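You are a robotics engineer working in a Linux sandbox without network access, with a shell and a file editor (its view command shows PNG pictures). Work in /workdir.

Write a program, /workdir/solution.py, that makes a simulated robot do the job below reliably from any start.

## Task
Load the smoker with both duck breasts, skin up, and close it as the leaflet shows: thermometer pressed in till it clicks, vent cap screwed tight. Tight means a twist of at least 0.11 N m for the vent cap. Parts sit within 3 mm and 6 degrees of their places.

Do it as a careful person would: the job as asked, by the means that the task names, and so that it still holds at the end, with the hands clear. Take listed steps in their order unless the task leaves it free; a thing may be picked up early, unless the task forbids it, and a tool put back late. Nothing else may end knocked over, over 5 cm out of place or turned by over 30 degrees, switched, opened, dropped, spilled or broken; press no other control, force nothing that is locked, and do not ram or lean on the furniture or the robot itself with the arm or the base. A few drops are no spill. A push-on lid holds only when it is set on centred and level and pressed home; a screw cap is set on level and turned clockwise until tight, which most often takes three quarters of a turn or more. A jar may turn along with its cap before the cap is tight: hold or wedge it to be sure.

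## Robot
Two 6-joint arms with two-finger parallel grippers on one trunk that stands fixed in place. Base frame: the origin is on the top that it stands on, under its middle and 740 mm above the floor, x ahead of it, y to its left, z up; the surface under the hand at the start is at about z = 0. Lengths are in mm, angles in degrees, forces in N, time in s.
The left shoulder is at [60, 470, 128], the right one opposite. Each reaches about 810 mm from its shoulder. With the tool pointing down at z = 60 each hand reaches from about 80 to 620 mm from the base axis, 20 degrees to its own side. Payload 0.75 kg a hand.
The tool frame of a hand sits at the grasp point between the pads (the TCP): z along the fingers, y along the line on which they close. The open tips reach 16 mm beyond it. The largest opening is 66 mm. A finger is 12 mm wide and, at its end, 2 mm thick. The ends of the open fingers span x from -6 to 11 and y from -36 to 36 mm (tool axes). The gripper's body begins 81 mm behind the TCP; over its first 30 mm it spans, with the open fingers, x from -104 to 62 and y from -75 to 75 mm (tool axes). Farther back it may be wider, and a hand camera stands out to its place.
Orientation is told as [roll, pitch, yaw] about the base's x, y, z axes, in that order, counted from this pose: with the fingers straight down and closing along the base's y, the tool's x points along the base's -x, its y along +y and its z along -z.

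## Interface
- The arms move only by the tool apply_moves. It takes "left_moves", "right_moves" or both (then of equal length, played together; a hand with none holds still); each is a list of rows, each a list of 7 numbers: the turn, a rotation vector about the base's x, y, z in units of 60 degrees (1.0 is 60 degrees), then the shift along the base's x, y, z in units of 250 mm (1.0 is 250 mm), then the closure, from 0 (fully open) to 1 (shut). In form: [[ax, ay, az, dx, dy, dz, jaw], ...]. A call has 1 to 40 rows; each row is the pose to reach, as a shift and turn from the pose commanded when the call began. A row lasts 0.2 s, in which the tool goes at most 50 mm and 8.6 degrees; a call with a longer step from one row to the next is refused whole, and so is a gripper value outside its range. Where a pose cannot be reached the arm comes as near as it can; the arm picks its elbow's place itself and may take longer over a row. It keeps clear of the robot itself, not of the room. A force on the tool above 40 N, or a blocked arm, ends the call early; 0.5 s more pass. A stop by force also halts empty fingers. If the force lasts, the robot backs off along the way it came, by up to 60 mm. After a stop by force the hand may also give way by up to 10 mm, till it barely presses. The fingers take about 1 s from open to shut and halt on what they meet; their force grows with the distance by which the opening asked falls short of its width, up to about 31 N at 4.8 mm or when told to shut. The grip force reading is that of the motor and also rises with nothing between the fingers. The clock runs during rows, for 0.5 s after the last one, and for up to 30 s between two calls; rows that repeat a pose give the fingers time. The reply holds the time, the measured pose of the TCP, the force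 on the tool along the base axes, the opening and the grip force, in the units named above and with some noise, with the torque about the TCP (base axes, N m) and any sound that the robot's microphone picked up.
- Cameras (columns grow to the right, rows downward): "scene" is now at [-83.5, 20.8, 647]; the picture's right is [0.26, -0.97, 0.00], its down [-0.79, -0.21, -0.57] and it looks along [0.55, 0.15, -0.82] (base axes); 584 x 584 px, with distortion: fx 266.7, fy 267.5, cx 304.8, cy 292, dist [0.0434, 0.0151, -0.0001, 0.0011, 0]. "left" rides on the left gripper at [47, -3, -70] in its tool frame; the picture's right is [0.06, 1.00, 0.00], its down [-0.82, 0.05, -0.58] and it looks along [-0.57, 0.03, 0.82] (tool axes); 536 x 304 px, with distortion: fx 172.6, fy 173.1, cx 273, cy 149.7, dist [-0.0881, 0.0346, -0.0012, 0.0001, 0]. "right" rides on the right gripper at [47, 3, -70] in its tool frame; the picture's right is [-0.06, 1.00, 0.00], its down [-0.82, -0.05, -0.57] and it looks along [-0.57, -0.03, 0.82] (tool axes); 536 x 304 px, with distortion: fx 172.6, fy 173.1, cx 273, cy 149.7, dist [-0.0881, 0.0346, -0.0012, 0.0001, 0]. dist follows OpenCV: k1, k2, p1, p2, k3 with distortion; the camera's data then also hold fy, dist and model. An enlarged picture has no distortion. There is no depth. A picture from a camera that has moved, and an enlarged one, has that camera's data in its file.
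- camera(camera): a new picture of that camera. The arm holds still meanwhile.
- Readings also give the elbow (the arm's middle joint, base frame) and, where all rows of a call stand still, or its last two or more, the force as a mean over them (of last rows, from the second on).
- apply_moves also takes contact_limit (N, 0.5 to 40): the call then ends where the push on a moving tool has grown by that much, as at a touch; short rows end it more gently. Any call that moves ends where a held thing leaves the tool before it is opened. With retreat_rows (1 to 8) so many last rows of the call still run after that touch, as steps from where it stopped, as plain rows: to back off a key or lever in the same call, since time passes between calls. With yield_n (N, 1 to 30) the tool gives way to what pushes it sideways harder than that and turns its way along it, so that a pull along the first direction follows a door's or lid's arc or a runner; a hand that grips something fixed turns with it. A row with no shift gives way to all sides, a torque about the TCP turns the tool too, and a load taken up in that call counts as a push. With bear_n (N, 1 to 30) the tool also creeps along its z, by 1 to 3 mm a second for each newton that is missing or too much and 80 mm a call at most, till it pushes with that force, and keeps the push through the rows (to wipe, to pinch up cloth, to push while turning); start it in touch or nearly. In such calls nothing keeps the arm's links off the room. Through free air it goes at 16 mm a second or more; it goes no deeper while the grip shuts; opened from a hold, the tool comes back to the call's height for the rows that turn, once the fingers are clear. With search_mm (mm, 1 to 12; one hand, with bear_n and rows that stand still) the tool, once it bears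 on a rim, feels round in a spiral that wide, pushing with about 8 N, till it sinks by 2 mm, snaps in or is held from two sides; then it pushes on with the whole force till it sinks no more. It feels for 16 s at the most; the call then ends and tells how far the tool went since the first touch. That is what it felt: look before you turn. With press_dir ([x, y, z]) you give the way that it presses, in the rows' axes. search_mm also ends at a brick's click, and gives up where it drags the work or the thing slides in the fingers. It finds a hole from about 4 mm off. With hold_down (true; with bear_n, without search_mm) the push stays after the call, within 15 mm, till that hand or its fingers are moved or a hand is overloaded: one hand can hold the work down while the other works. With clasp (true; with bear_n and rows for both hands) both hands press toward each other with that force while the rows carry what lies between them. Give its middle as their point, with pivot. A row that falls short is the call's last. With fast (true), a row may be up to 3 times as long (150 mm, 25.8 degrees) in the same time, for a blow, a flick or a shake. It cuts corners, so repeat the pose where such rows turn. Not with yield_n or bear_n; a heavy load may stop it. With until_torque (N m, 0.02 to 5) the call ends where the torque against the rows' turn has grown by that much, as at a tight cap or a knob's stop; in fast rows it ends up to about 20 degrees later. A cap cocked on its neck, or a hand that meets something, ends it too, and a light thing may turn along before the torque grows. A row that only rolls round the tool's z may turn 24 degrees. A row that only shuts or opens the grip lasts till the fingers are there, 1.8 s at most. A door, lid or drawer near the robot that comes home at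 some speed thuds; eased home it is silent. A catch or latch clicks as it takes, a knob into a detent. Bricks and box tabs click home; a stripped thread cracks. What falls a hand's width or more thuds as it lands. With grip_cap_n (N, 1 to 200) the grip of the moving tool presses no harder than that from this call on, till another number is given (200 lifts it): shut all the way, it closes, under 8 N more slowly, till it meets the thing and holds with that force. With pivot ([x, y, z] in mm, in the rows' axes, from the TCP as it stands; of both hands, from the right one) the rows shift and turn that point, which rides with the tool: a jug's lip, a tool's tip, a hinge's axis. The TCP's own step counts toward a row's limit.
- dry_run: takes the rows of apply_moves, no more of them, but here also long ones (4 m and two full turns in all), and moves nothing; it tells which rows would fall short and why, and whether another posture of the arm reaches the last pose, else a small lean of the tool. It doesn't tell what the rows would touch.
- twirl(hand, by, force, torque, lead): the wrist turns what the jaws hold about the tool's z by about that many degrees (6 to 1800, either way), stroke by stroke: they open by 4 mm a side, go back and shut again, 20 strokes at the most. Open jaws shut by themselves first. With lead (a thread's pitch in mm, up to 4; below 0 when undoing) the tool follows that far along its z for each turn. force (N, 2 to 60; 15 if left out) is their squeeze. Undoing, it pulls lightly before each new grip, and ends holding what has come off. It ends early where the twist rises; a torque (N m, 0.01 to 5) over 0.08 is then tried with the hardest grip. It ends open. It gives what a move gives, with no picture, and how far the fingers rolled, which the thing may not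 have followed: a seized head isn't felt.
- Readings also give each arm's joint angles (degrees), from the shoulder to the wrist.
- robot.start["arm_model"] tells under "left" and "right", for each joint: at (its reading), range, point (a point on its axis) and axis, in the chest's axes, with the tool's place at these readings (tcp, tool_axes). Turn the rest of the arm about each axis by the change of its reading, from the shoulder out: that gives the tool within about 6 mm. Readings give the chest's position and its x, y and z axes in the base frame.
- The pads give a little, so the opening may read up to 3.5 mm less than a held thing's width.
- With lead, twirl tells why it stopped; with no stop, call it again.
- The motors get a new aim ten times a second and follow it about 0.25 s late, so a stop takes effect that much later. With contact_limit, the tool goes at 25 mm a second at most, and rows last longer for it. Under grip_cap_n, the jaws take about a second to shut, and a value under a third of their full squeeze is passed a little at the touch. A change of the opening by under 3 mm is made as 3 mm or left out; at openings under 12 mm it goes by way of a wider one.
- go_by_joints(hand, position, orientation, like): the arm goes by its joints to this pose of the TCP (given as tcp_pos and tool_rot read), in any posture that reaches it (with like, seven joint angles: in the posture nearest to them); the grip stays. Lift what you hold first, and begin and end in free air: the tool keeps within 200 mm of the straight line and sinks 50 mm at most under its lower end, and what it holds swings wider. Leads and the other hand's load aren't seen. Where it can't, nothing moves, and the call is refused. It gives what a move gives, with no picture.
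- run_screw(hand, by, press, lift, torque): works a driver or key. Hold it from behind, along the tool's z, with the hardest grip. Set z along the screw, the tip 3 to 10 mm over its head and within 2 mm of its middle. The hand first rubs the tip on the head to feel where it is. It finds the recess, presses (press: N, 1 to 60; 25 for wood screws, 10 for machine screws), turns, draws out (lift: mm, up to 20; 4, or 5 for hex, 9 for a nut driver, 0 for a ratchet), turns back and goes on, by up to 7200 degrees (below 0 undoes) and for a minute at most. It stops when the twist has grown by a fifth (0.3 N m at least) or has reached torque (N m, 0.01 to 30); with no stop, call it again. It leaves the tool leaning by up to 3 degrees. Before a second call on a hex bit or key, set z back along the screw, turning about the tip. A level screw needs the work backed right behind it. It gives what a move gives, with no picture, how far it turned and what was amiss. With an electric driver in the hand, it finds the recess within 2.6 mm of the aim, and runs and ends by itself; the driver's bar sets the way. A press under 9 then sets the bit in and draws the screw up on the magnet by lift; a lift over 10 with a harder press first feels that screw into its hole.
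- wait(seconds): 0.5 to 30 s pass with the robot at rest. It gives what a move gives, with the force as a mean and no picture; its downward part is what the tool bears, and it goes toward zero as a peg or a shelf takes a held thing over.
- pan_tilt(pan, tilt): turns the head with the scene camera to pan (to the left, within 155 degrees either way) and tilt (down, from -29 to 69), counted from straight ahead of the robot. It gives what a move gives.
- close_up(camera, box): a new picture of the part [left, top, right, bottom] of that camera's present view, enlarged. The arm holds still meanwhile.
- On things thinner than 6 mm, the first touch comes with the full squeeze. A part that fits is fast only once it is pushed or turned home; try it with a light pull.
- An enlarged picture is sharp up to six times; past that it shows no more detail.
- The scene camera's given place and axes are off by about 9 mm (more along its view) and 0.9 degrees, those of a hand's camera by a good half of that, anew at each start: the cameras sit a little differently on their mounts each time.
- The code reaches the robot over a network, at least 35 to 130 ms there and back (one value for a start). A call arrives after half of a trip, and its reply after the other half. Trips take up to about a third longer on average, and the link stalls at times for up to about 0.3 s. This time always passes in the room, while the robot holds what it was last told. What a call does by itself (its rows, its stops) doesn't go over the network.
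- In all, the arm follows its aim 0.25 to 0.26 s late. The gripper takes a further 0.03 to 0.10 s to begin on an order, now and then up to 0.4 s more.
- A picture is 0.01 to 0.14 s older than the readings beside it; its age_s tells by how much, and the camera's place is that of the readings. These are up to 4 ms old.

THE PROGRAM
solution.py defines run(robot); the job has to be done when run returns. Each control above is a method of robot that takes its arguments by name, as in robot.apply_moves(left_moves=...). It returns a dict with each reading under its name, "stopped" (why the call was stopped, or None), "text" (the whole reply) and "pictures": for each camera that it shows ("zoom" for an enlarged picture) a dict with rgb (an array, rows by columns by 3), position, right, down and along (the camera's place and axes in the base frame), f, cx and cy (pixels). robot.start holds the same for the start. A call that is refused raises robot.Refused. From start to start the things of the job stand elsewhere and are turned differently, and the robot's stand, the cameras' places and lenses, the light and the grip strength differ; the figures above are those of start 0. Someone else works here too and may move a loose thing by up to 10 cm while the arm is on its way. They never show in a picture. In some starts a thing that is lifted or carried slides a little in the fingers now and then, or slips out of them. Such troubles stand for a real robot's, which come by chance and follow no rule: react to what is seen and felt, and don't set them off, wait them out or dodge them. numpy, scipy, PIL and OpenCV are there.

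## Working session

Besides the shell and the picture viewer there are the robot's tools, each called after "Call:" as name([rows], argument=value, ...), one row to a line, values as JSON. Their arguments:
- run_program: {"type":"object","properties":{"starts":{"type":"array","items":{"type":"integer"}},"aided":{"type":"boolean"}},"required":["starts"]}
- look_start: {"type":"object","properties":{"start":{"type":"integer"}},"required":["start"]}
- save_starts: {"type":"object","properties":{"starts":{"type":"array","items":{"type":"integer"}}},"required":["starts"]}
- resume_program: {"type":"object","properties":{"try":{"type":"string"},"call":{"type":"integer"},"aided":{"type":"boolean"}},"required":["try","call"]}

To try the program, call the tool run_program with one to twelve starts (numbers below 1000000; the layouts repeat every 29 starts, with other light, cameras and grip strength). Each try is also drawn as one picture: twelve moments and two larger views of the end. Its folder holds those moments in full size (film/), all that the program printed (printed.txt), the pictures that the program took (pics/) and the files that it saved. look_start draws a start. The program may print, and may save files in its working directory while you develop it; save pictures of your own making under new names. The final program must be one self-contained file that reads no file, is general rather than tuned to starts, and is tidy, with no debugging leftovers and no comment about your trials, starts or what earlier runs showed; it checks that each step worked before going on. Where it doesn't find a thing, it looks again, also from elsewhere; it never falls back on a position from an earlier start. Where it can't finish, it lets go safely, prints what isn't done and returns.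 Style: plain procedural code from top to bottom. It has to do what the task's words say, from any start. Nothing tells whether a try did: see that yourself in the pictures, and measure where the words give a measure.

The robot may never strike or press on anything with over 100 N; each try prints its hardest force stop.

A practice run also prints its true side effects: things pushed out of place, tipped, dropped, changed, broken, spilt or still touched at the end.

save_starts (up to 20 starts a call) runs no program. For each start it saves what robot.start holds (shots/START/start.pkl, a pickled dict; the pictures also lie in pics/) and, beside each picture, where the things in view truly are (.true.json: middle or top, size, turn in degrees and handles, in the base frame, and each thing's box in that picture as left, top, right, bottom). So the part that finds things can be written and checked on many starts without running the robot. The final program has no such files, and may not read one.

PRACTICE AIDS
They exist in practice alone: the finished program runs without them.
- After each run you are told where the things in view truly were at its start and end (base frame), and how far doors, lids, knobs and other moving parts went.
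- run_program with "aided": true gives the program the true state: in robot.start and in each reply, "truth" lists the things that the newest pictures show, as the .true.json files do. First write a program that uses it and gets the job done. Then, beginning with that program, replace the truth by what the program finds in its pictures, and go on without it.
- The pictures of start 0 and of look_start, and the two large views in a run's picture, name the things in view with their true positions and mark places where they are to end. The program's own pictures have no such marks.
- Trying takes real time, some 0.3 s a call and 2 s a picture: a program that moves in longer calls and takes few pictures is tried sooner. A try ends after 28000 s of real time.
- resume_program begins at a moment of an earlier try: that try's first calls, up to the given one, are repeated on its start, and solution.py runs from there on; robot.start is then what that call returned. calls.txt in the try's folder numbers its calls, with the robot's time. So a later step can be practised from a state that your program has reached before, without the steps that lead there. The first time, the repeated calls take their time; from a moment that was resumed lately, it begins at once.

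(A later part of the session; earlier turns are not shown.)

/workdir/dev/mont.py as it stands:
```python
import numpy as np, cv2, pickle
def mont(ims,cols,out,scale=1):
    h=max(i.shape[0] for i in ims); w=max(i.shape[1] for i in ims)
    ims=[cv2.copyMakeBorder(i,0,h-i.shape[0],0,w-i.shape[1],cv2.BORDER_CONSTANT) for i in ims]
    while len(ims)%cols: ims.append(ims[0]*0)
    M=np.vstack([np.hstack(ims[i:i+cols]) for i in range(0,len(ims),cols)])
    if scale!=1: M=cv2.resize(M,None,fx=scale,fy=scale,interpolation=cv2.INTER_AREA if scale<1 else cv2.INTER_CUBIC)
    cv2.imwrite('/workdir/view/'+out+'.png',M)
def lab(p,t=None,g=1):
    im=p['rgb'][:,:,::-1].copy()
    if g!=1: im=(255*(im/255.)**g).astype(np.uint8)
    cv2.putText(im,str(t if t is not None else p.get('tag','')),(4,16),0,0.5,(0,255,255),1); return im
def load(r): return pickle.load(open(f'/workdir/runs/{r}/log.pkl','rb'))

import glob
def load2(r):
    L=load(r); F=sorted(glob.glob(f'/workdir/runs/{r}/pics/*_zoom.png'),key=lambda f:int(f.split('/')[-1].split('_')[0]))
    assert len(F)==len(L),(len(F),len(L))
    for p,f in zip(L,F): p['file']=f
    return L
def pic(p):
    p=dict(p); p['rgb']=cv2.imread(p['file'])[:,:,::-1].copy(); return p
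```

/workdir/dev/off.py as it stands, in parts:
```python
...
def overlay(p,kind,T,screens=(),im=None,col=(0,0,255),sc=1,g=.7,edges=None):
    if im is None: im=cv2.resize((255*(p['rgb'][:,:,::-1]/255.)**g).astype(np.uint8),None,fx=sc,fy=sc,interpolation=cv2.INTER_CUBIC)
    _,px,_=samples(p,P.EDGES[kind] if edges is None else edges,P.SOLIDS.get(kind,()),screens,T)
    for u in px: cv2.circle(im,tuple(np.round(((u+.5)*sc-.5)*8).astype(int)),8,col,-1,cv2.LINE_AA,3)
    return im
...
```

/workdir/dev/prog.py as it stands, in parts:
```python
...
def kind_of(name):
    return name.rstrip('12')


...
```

Call:
run_program(starts=[24], aided=true)

```text
start 24: the program ran to its end; ended at 261 s after 237 calls; force stops 0; side effects: none; picture: runs/012_start24/film.png
truly, at the start (base frame, mm): smoker pan middle [340.0, -12.0, 47.0], turned -13.0 degrees; steel cup middle [216.0, 187.0, 17.0], turned 140.0 degrees; oak chip puck middle [370.0, 174.0, 19.0], turned -56.0 degrees; drip tray middle [291.0, 367.0, 20.0], turned -92.0 degrees; wire rack middle [456.0, 362.0, 37.0], turned -92.0 degrees; duck breast middle [280.0, -315.0, 22.0], turned -85.0 degrees; duck breast middle [280.0, -405.0, 22.0], turned -93.0 degrees; smoker lid middle [443.0, -340.0, 29.0], turned -90.0 degrees; dial thermometer middle [263.0, -480.0, 35.0], turned -90.0 degrees; vent cap middle [153.0, -210.0, 9.0], turned -41.0 degrees; duck board middle [373.0, -360.0, 22.0], turned -90.0 degrees; rack board middle [368.0, 320.0, 5.0], turned -92.0 degrees; smoker leaflet middle [652.0, -11.0, 133.0], turned -90.0 degrees
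truly, at the end (base frame, mm): smoker pan middle [340.0, -12.0, 47.0], turned -13.0 degrees; steel cup middle [340.0, -11.0, 12.0], turned 153.0 degrees; oak chip puck middle [339.0, -11.0, 19.0], turned -70.0 degrees; drip tray middle [343.0, -13.0, 41.0], turned 167.0 degrees; wire rack middle [375.0, 331.0, 37.0], turned -94.0 degrees; duck breast middle [280.0, -315.0, 22.0], turned -85.0 degrees; duck breast middle [280.0, -405.0, 22.0], turned -93.0 degrees; smoker lid middle [443.0, -340.0, 29.0], turned -90.0 degrees; dial thermometer middle [263.0, -480.0, 35.0], turned -90.0 degrees; vent cap middle [153.0, -210.0, 9.0], turned -41.0 degrees; rack board middle [368.0, 320.0, 5.0], turned -92.0 degrees; duck board middle [373.0, -360.0, 22.0], turned -90.0 degrees; blue tea towel middle [324.0, -639.0, 27.0], its own corners [[218.0, -569.0, 1.0], [353.0, -643.0, 1.0], [464.0, -625.0, 4.0], [230.0, -610.0, 38.0]], 15% lying open; smoker leaflet middle [652.0, -11.0, 133.0], turned -90.0 degrees
```

```bash
cd /workdir; cut -c1-150 runs/012_start24/log.txt | head -150
```

```text
[7]   jaw l 26 -> 26.0 F0.1
[9]   jaw l 66 -> 66.0 F0.0
[9] calibrate_fingers ['left'] True
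[10]   jaw r 26 -> 26.0 F0.1
[12]   jaw r 66 -> 66.0 F0.1
[12] calibrate_fingers ['right'] True
[12]   see#9 s pan ok q0.69 n357 m2.0 d 12.1 -2.8 16.6 -0.1 -1.0 -0.2
[12] [np.True_]
[17]   see#10 l pan ok q0.70 n305 m1.5 d -1.0 -2.1 -1.3 -0.7 0.0 2.8
[20]   see#11 l pan ok q0.66 n284 m1.1 d -0.0 1.3 0.1 0.1 0.3 -0.2
[28]   see#12 r pan ok q0.63 n320 m1.3 d -10.2 8.9 1.6 1.6 1.5 1.9
[32]   see#13 r pan ok q0.66 n302 m1.5 d -1.1 1.0 -0.7 0.4 0.4 -0.0
[37] WAY cup left 0.42370265932637524 7.999999999999981
[41]   see#14 l cup ok q0.84 n118 m0.3 d -0.1 0.2 -0.1 0.3 0.5 0.0
[42]   jaw l 66 -> 66.0 F0.1
[44]   see#15 l cup ok q0.82 n118 m0.4 d -0.0 0.1 0.5 0.1 0.0 0.0
[46]   see#16 l cup ok q0.72 n115 m0.6 d 0.4 0.1 0.4 -0.0 -0.1 -0.0
[48]   jaw l 0 -> 55.4 F19.2
[50]   see#17 l cup ok q0.71 n105 m0.6 d -0.3 0.9 0.1 0.0 -0.1 -0.0
[50] take ['cup', 'left'] True
[51]   jaw r 66 -> 66.0 F0.1
[55] show cup 0.5549561962462094 [  55.8   -6.3  120.6   92.6   32.1 -109.1]
[61]   see#18 r cup ok q0.72 n39 m0.7 d -0.4 -1.0 1.6 0.5 0.7 0.1
[74]   see#19 l pan ok q0.61 n155 m0.6 d 0.2 -0.5 0.8 -0.3 0.1 0.0
[74]   see#19 l cup ok q0.71 n101 m0.4 d 0.0 0.2 -0.3 -0.1 -0.3 -0.0
[74]   off cup 0.4 94.6 1.0
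[84]   see#20 l pan ok q0.63 n85 m0.9 d 0.4 -0.1 0.6 -0.1 -0.2 0.1
[84]   see#20 l cup ok q0.71 n101 m0.4 d 0.1 -0.1 0.1 -0.1 -0.5 -0.0
[84]   off cup 1.4 7.0 0.5
[90]   see#21 l pan ok q0.62 n88 m0.7 d 0.2 -0.2 0.1 -0.0 -0.2 0.1
[90]   see#21 l cup ok q0.70 n101 m0.3 d 0.1 -0.1 0.1 -0.1 -0.3 -0.0
[90]   off cup 1.1 8.1 0.6
[93]   see#22 l pan ok q0.66 n90 m0.5 d 0.1 -0.0 0.2 -0.0 -0.0 0.1
[93]   see#22 l cup ok q0.69 n102 m0.3 d -0.0 0.1 -0.0 -0.1 -0.2 -0.0
[93]   off cup 0.5 8.3 0.9
[95]   see#23 l pan ok q0.64 n86 m0.5 d 0.0 0.2 0.3 0.0 0.0 -0.0
[95]   see#23 l cup ok q0.75 n88 m0.3 d -0.1 -0.0 -0.1 0.0 0.4 -0.0
[95]   off cup 1.6 -0.9 0.9
[98]   see#24 l pan ok q0.63 n94 m0.7 d 0.2 -0.4 -0.1 -0.0 -0.1 0.0
[98]   see#24 l cup ok q0.69 n101 m0.3 d 0.1 -0.1 0.2 -0.1 -0.4 -0.0
[98]   off cup 0.4 10.1 0.4
[100]   see#25 l pan ok q0.62 n85 m0.6 d -0.1 -0.0 0.4 0.0 0.0 -0.0
[100]   see#25 l cup ok q0.76 n88 m0.2 d -0.1 0.0 -0.1 -0.0 0.4 0.0
[100]   off cup 1.4 -0.7 1.0
[100] put ['cup', 'pan'] True
[101]   jaw l 66 -> 65.8 F0.0
[105]   jaw l 66 -> 66.0 F0.1
[105]   see#26 l pan ok q0.67 n186 m0.7 d -0.6 -0.4 -0.2 -0.1 0.2 -0.0
[105]   see#26 l cup ok q0.68 n107 m1.2 d 1.6 2.7 0.1 0.1 -0.9 -0.0
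[105]   off cup 1.3 -0.7 0.4
[110] TRUE cup 0.2 -1.0 4.0 yaw 165 tilt 0
[110] WAY puck left 0.4530924111793394 7.999999999999981
[113]   see#27 l puck ok q0.68 n60 m0.4 d 0.2 1.4 -0.6 0.1 0.3 0.0
[114]   jaw l 66 -> 66.0 F0.1
[117]   see#28 l puck ok q0.74 n59 m0.2 d 0.3 -0.3 0.3 0.0 -0.0 -0.0
[119]   see#29 l puck ok q0.69 n59 m0.4 d 0.1 0.3 -0.2 0.1 -0.1 0.0
[123]   jaw l 0 -> 45.3 F19.1
[124]   see#30 l puck ok q0.64 n50 m0.9 d 0.8 0.8 -0.4 0.4 -1.0 0.0
[124] take ['puck', 'left'] True
[125]   jaw r 66 -> 66.0 F0.2
[129] show puck 0.5554109061133352 [  55.8   -6.3  120.6   92.6   32.1 -109.1]
[135]   see#31 r puck ok q0.61 n39 m0.5 d 0.8 0.4 1.5 0.2 0.1 -0.0
[145]   see#32 l pan ok q0.67 n163 m0.6 d 0.1 -0.3 0.3 -0.2 0.0 -0.0
[145]   see#32 l puck ok q0.68 n48 m0.2 d 0.1 0.1 -0.2 -0.0 -0.2 0.0
[145]   off puck 0.7 92.2 0.8
[150]   see#33 l pan ok q0.58 n127 m0.9 d -1.1 0.3 -0.1 0.1 0.1 -0.1
[150]   see#33 l puck ok q0.69 n46 m0.4 d 0.0 0.1 -0.4 0.1 -0.0 0.0
[150]   off puck 1.3 13.5 0.3
[157]   see#34 l pan ok q0.55 n128 m0.5 d -0.1 -0.1 0.2 -0.1 -0.0 -0.1
[157]   see#34 l puck ok q0.65 n46 m0.5 d 0.3 -0.0 -0.3 0.0 -0.3 0.0
[157]   off puck 1.1 14.6 0.8
[158]   see#35 l pan ok q0.61 n124 m0.7 d -0.1 -0.3 0.1 -0.0 -0.1 -0.0
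[158]   see#35 l puck ok q0.59 n46 m0.5 d -0.2 -0.2 -0.0 -0.1 0.3 -0.0
[158]   off puck 0.2 14.0 0.3
[160]   see#36 l pan ok q0.65 n90 m1.4 d 1.4 -0.0 0.6 -0.1 -0.2 0.1
[160]   see#36 l puck ok q0.75 n33 m0.2 d 0.0 0.0 -0.1 -0.1 0.2 0.0
[160]   off puck 1.6 -1.5 0.3
[160] put ['puck', 'pan'] True
[162]   jaw l 57 -> 57.0 F0.1
[165]   jaw l 66 -> 66.0 F0.1
[165]   see#37 l pan ok q0.63 n189 m0.5 d -0.5 -0.1 -0.4 -0.0 0.1 -0.0
[165]   see#37 l puck ok q0.71 n42 m1.7 d -1.1 3.9 0.1 -0.4 -0.3 -0.0
[165]   off puck 2.4 -2.0 0.6
[170] TRUE cup -0.2 1.0 4.0 yaw 166 tilt 0
[170] TRUE puck -1.2 0.7 9.5 yaw -57 tilt 0
[170] WAY tray left 0.7465433323049679 7.999999999999981
[173]   see#38 l tray ok q0.74 n148 m0.6 d -0.5 0.6 1.5 0.3 -0.0 1.0
[175]   jaw l 42 -> 42.0 F0.2
[180]   see#39 l tray ok q0.67 n122 m0.6 d -0.1 0.4 0.3 0.2 0.2 -0.1
[181]   see#40 l tray ok q0.59 n101 m0.6 d -0.1 0.5 0.5 0.1 -0.0 -0.1
[185]   jaw l 0 -> 16.9 F32.8
[186]   see#41 l tray ok q0.56 n76 m1.2 d 0.0 0.0 -1.5 -1.9 0.1 -0.8
[186] take ['tray', 'left'] True
[187]   jaw r 66 -> 66.0 F0.0
[192] show tray 0.5515715868258088 [  47.4  -16.   130.    88.5   39.8 -108.3]
[197]   see#42 r tray ok q0.66 n161 m1.1 d -1.5 0.6 0.0 1.1 0.5 -0.6
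[197] show tray inf [  45.5   -4.5  141.6  126.    60.  -150. ]
[200]   see#46 r tray ok q0.70 n62 m0.7 d -0.5 0.4 -0.8 0.7 -0.0 -0.3
[210]   see#50 l pan FAIL q0.00 n0 m0.0 d 0.0 0.0 0.0 0.0 0.0 0.0
[210]   see#50 l tray ok q0.52 n74 m1.2 d -0.0 -1.1 0.7 -0.3 -0.1 0.8
[210]   see#51 s pan ok q0.69 n136 m1.6 d 0.3 -0.2 0.0 -0.2 0.2 0.0
[210]   see#51 s tray ok q0.77 n155 m2.5 d 0.2 1.3 2.6 -0.2 -0.4 0.5
[210]   off tray 0.6 77.5 1.4
[211]   see#52 l pan FAIL q0.00 n0 m0.0 d 0.0 0.0 0.0 0.0 0.0 0.0
[211]   see#52 l tray ok q0.46 n74 m0.7 d 0.3 -0.2 -0.1 -0.0 0.3 -0.2
[211]   see#53 s pan ok q0.66 n141 m1.0 d 0.1 0.0 0.0 -0.2 0.1 0.0
[211]   see#53 s tray ok q0.73 n158 m0.9 d 0.4 -0.1 0.2 -0.1 -0.0 0.2
[211]   off tray 0.6 72.7 0.4
[216]   see#54 l pan FAIL q0.82 n13 m0.9 d 0.6 -0.9 1.4 -0.2 -0.2 0.0
[216]   see#54 l tray ok q0.48 n71 m1.2 d 0.1 -0.2 0.5 0.1 0.3 0.4
[216]   see#55 s pan ok q0.68 n135 m1.0 d 0.2 0.0 -0.0 -0.1 0.1 -0.0
[216]   see#55 s tray ok q0.80 n93 m1.1 d 0.3 -0.8 0.0 -0.2 -0.2 0.2
[216]   off tray 1.0 5.7 0.7
[217]   see#56 l pan FAIL q0.88 n10 m0.9 d -0.0 -0.5 0.9 -0.1 -0.1 -0.0
[217]   see#56 l tray ok q0.47 n71 m1.6 d -0.1 -0.4 -0.0 -0.2 0.5 0.5
[217]   see#57 s pan ok q0.71 n136 m0.9 d 0.1 0.0 -0.1 -0.1 0.1 0.0
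[217]   see#57 s tray ok q0.78 n96 m1.3 d 0.8 0.5 0.5 -0.1 -0.2 0.2
[217]   off tray 1.8 5.9 1.2
[220]   see#58 l pan FAIL q0.88 n12 m1.2 d 0.3 -0.9 1.3 -0.2 -0.1 0.0
[220]   see#58 l tray ok q0.50 n73 m0.9 d -0.0 -0.1 0.2 -0.0 0.7 0.4
[220]   see#59 s pan ok q0.69 n135 m0.7 d 0.1 0.0 -0.1 -0.1 0.0 0.0
[220]   see#59 s tray ok q0.84 n97 m1.5 d 0.9 -0.0 -0.3 -0.2 -0.3 0.4
[220]   off tray 1.4 5.8 0.5
[226]   see#60 l pan FAIL q0.88 n10 m0.9 d 0.3 -0.6 1.0 -0.2 -0.1 0.0
[226]   see#60 l tray ok q0.49 n75 m0.4 d -0.1 -0.0 0.2 -0.1 -0.1 0.1
[226]   see#61 s pan ok q0.68 n135 m0.7 d 0.1 0.0 -0.1 -0.1 0.1 0.0
[226]   see#61 s tray ok q0.84 n98 m1.1 d 0.8 -0.3 0.2 -0.3 -0.2 -0.1
[226]   off tray 0.9 6.0 0.7
[228]   see#62 l pan FAIL q0.88 n11 m1.0 d -0.1 -0.6 0.9 -0.2 -0.0 0.0
[228]   see#62 l tray ok q0.49 n75 m0.8 d -0.1 -0.2 0.0 -0.2 0.4 0.3
[228]   see#63 s pan ok q0.69 n135 m0.6 d 0.1 0.0 -0.1 -0.1 0.0 0.0
[228]   see#63 s tray ok q0.84 n97 m1.2 d 0.7 -0.1 0.4 -0.3 -0.2 0.1
[228]   off tray 1.0 6.2 0.8
[232]   see#64 l pan FAIL q0.88 n12 m1.1 d 0.2 -0.8 1.0 -0.2 -0.1 0.0
[232]   see#64 l tray ok q0.52 n77 m0.9 d -0.0 0.1 0.2 0.0 0.5 0.4
[232]   see#65 s pan ok q0.68 n134 m0.5 d 0.1 0.0 -0.1 -0.1 0.0 0.0
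[232]   see#65 s tray ok q0.86 n98 m0.6 d 0.4 -0.1 0.0 -0.1 -0.2 0.1
[232]   off tray 0.6 6.3 0.5
[233]   see#66 l pan FAIL q0.87 n11 m1.3 d 0.0 -0.8 1.1 -0.2 -0.1 0.0
[233]   see#66 l tray ok q0.49 n77 m0.9 d -0.0 -0.2 0.1 -0.2 0.1 0.2
[233]   see#67 s pan ok q0.68 n134 m0.5 d 0.1 0.0 -0.1 -0.1 0.0 0.0
[233]   see#67 s tray ok q0.83 n99 m1.0 d 0.6 -0.4 0.0 -0.2 -0.2 0.0
[233]   off tray 0.6 6.4 0.7
[241]   see#68 l pan FAIL q0.88 n12 m1.1 d 0.2 -0.8 1.1 -0.2 -0.1 0.0
[241]   see#68 l tray ok q0.52 n77 m0.9 d -0.1 -0.1 -0.0 -0.0 0.7 0.3
[241]   see#69 s pan ok q0.69 n133 m0.6 d 0.1 0.0 -0.0 -0.1 0.0 0.0
[241]   see#69 s tray ok q0.84 n99 m0.8 d 0.3 -0.3 -0.1 -0.1 -0.2 0.2
[241]   off tray 0.2 6.4 0.4
[242]   see#70 l pan FAIL q0.88 n12 m1.0 d -0.1 -0.6 0.8 -0.2 -0.0 0.0
[242]   see#70 l tray ok q0.51 n78 m0.8 d -0.0 -0.1 0.1 -0.3 0.2 0.1
```

```bash
cd /workdir; cut -c1-150 runs/012_start24/log.txt | tail -n +151 | tail -22; cat > dev/ov.py <<'E'
from off import *
r=sys.argv[1]; ims=[]
F=sorted(glob.glob(f'/workdir/runs/{r}/pics/*_zoom.png'),key=lambda f:int(f.split('/')[-1].split('_')[0]))
for a in sys.argv[2].split(','):
    if a[0]=='r': im=cv2.imread(F[int(a[1:])-1]); im=(255*(im/255.)**.7).astype(np.uint8)
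    else: im=cv2.imread(f'/workdir/runs/{r}/ov/{int(a):03d}.jpg')
    ims.append(im)
mont(ims,int(sys.argv[3]) if len(sys.argv)>3 else 3,'a',float(sys.argv[4]) if len(sys.argv)>4 else 1)
E
cd dev; python ov.py 012_start24 17,18,23,30,31,36,41,42,r47,r48,r49,50,54,26,37
```

```text
[242]   see#71 s pan ok q0.68 n133 m0.4 d 0.1 0.0 -0.1 -0.0 0.0 0.0
[242]   see#71 s tray ok q0.83 n100 m0.8 d 0.5 0.0 0.2 -0.2 -0.2 -0.0
[242]   off tray 0.3 6.4 0.5
[242] put ['tray', 'pan'] False
[244]   jaw l 28 -> 26.6 F0.1
[247]   jaw l 66 -> 66.0 F0.1
[247]   see#72 l pan ok q0.62 n44 m0.8 d -0.3 -1.0 1.0 -0.2 -0.0 -0.0
[247]   see#72 l tray ok q0.68 n133 m2.4 d -4.9 -1.8 -1.4 -0.8 -0.0 0.3
[247]   off tray 2.7 5.4 0.6
[252] TRUE cup -0.2 1.0 4.0 yaw 166 tilt 0
[252] TRUE puck -1.2 0.7 9.5 yaw -57 tilt 0
[252] TRUE tray 3.1 -0.3 30.5 yaw 180 tilt 0
[252] WAY rack left 1.0330559419359606 12.780766203268831
[255]   see#73 l rack FAIL q0.25 n207 m2.5 d 7.7 2.9 3.8 -0.9 2.4 1.5
[256]   jaw l 35 -> 35.0 F0.0
[261]   see#74 l rack FAIL q0.25 n148 m1.4 d 0.4 5.8 2.8 0.4 -0.7 -0.3
[261] take ['rack', 'left'] False
```

View /workdir/view/a.png

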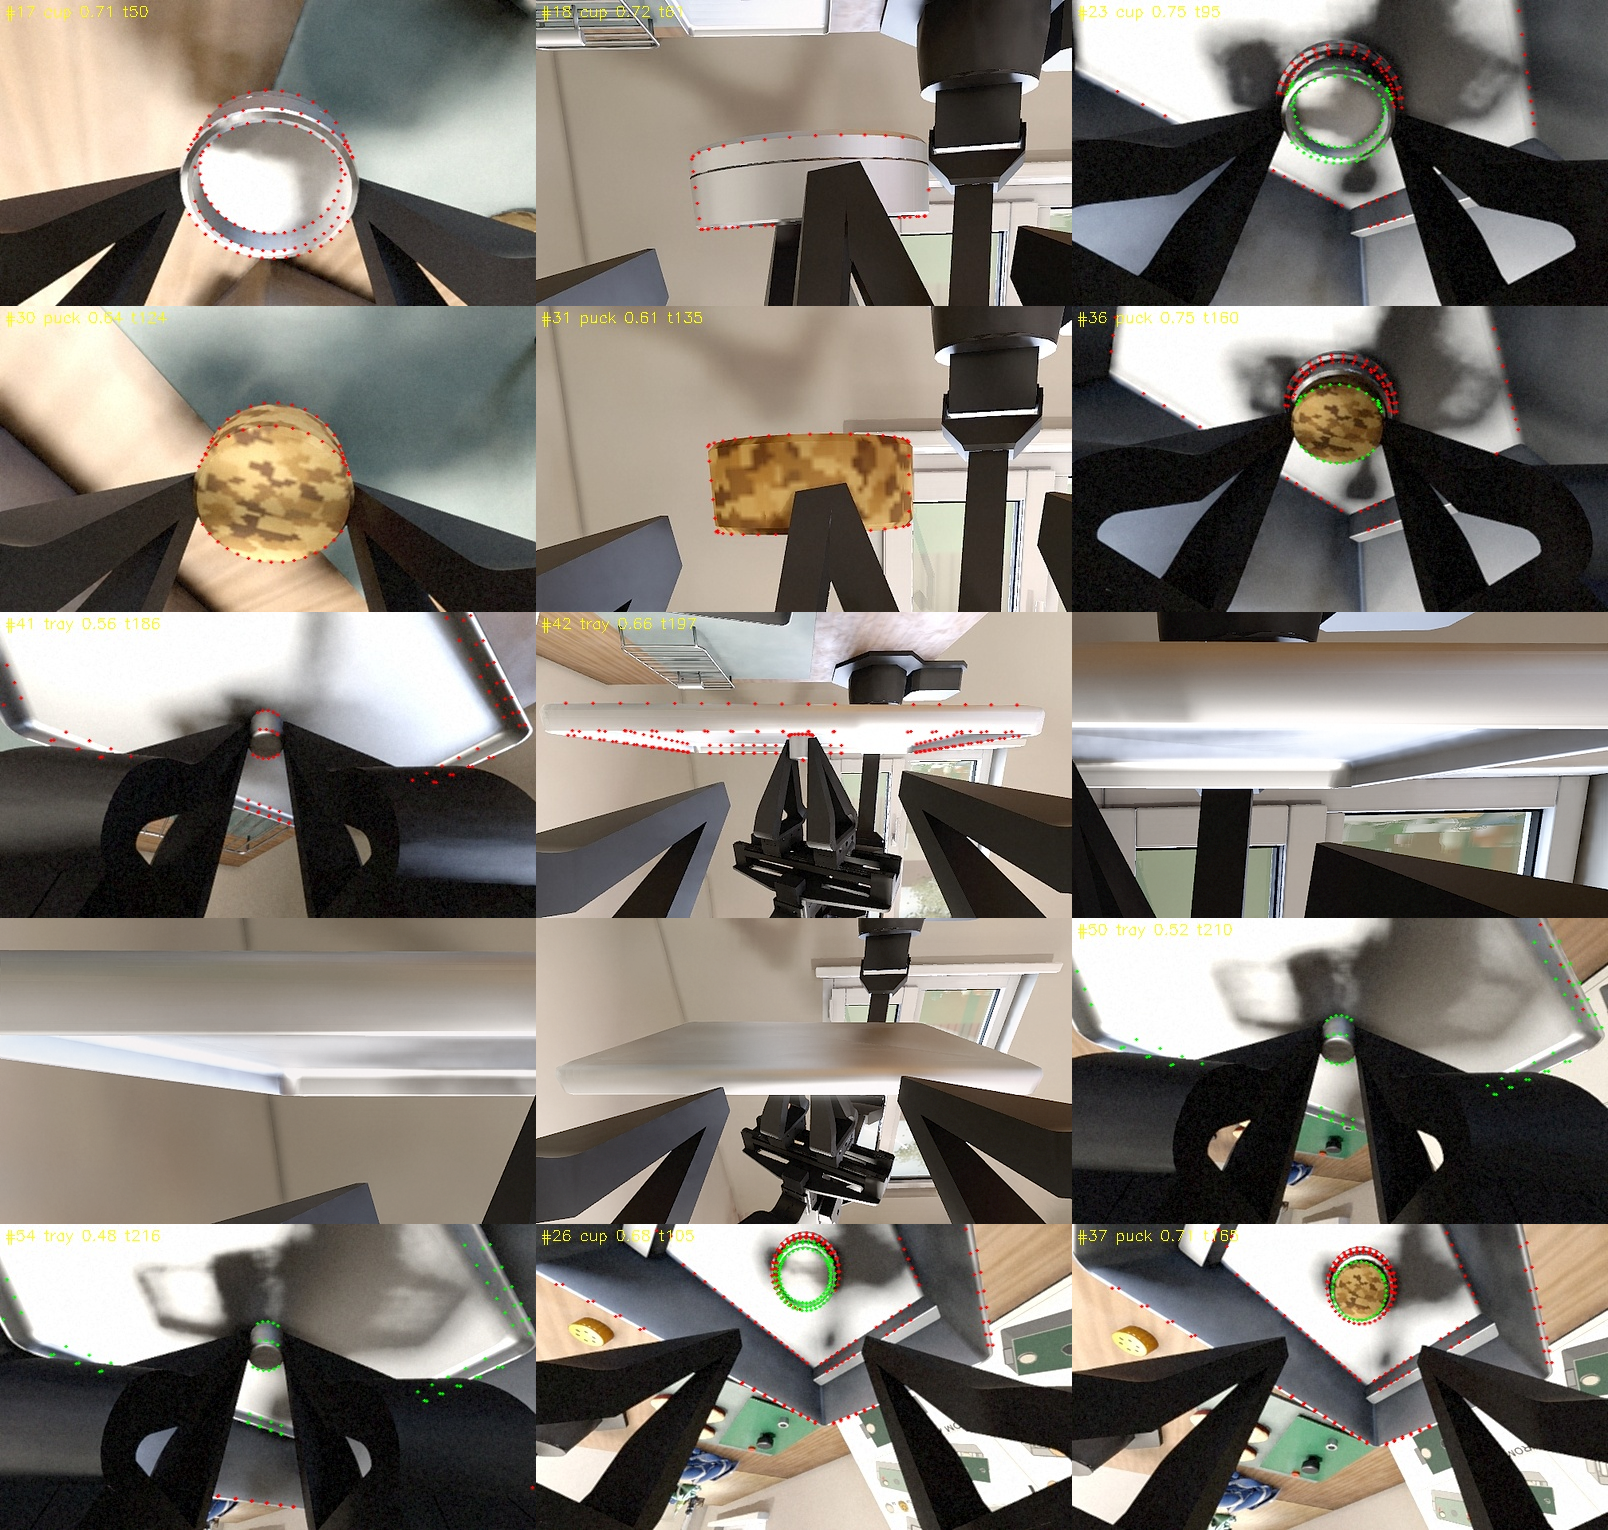

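```bash
cd /workdir/dev; cat > vv.py <<'E'
from off import *
def loadviews(r):
    F=sorted(glob.glob(f'/workdir/runs/{r}/pics/*_zoom.png'),key=lambda f:int(f.split('/')[-1].split('_')[0]))
    V=pickle.load(open(f'/workdir/runs/{r}/views.pkl','rb')); J=[json.load(open(f[:-3]+'json')) for f in F]
    for v in V:
        c=[i for i in range(v['no']-1,min(v['no']+30,len(F))) if abs(J[i]['f']-v['f'])<.11 and abs(J[i]['cx']-v['cx'])<.11 and abs(J[i]['cy']-v['cy'])<.11]
        v['file']=F[c[0]]
    return V
def vpic(v):
    p=pic({k:v[k] for k in('file','f','cx','cy')}); h,w=p['rgb'].shape[:2]; p['mask']=np.unpackbits(v['mask'])[:h*w].reshape(h,w)>0; return p
if __name__=='__main__':
    V=loadviews(sys.argv[1]); ims=[]
    for a in sys.argv[2].split(','):
        vs=[v for v in V if v['no']==int(a)]; p=vpic(vs[0]); im=None
        for v,c in zip(vs,[(0,0,255),(0,255,0)]): im=overlay(p,kind_of(v['name']),v['T'],v['sc'],im=im,col=c,sc=float(sys.argv[3]))
        ims.append(im[int(len(im)*.15):int(len(im)*.85)] if vs[0]['cam']=='scene' else im)
    mont(ims,1,'a')
E
python vv.py 012_start24 9,61 2
```

```text
(no output)
```

View /workdir/view/a.png

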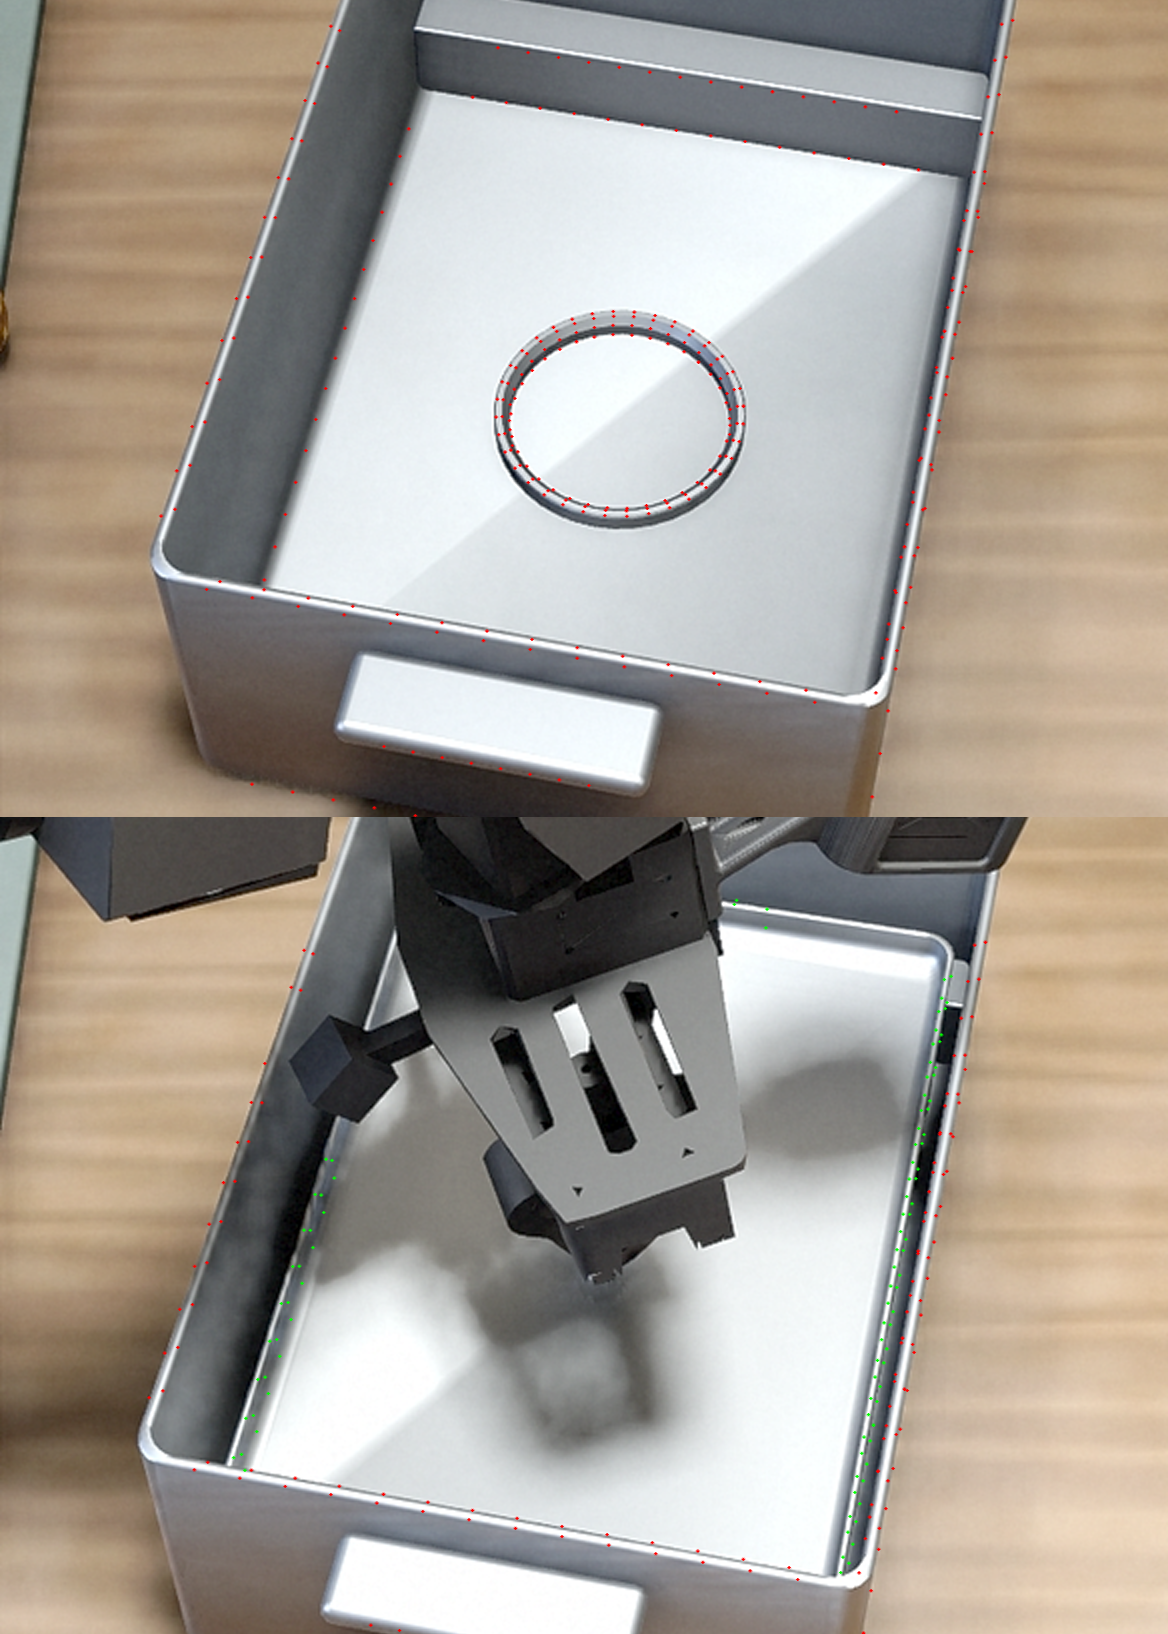

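```bash
cd /workdir; ls dev dev/src runs; wc -l dev/src/*.py
```

```text
dev:
__pycache__
a1.py
a2.py
armerr.pkl
base0.py
build.sh
exp1.py
exp2.py
fit0.py
harness.py
m_arm.py
m_fing.py
m_pan.py
m_pan2.py
m_pan3.py
m_parts.py
mont.py
off.py
ov.py
prog.py
src
t_ekf.py
t_plan.py
v_ims.py
vv.py

dev/src:
10_base.py
20_shapes.py
30_belief.py
40_fit.py
50_move.py
60_plan.py
70_act.py

runs:
002_start1
004_start0
005_start0
006_start1
006_start18
007_start16
007_start18
007_start21
008_start29
008_start31
008_start33
008_start34
008_start35
008_start36
008_start39
008_start43
008_start44
008_start46
008_start54
008_start55
009_start0
010_start18
010_start21
011_start21
012_start24
   94 dev/src/10_base.py
  153 dev/src/20_shapes.py
  106 dev/src/30_belief.py
  179 dev/src/40_fit.py
  118 dev/src/50_move.py
  162 dev/src/60_plan.py
   98 dev/src/70_act.py
  910 total
```

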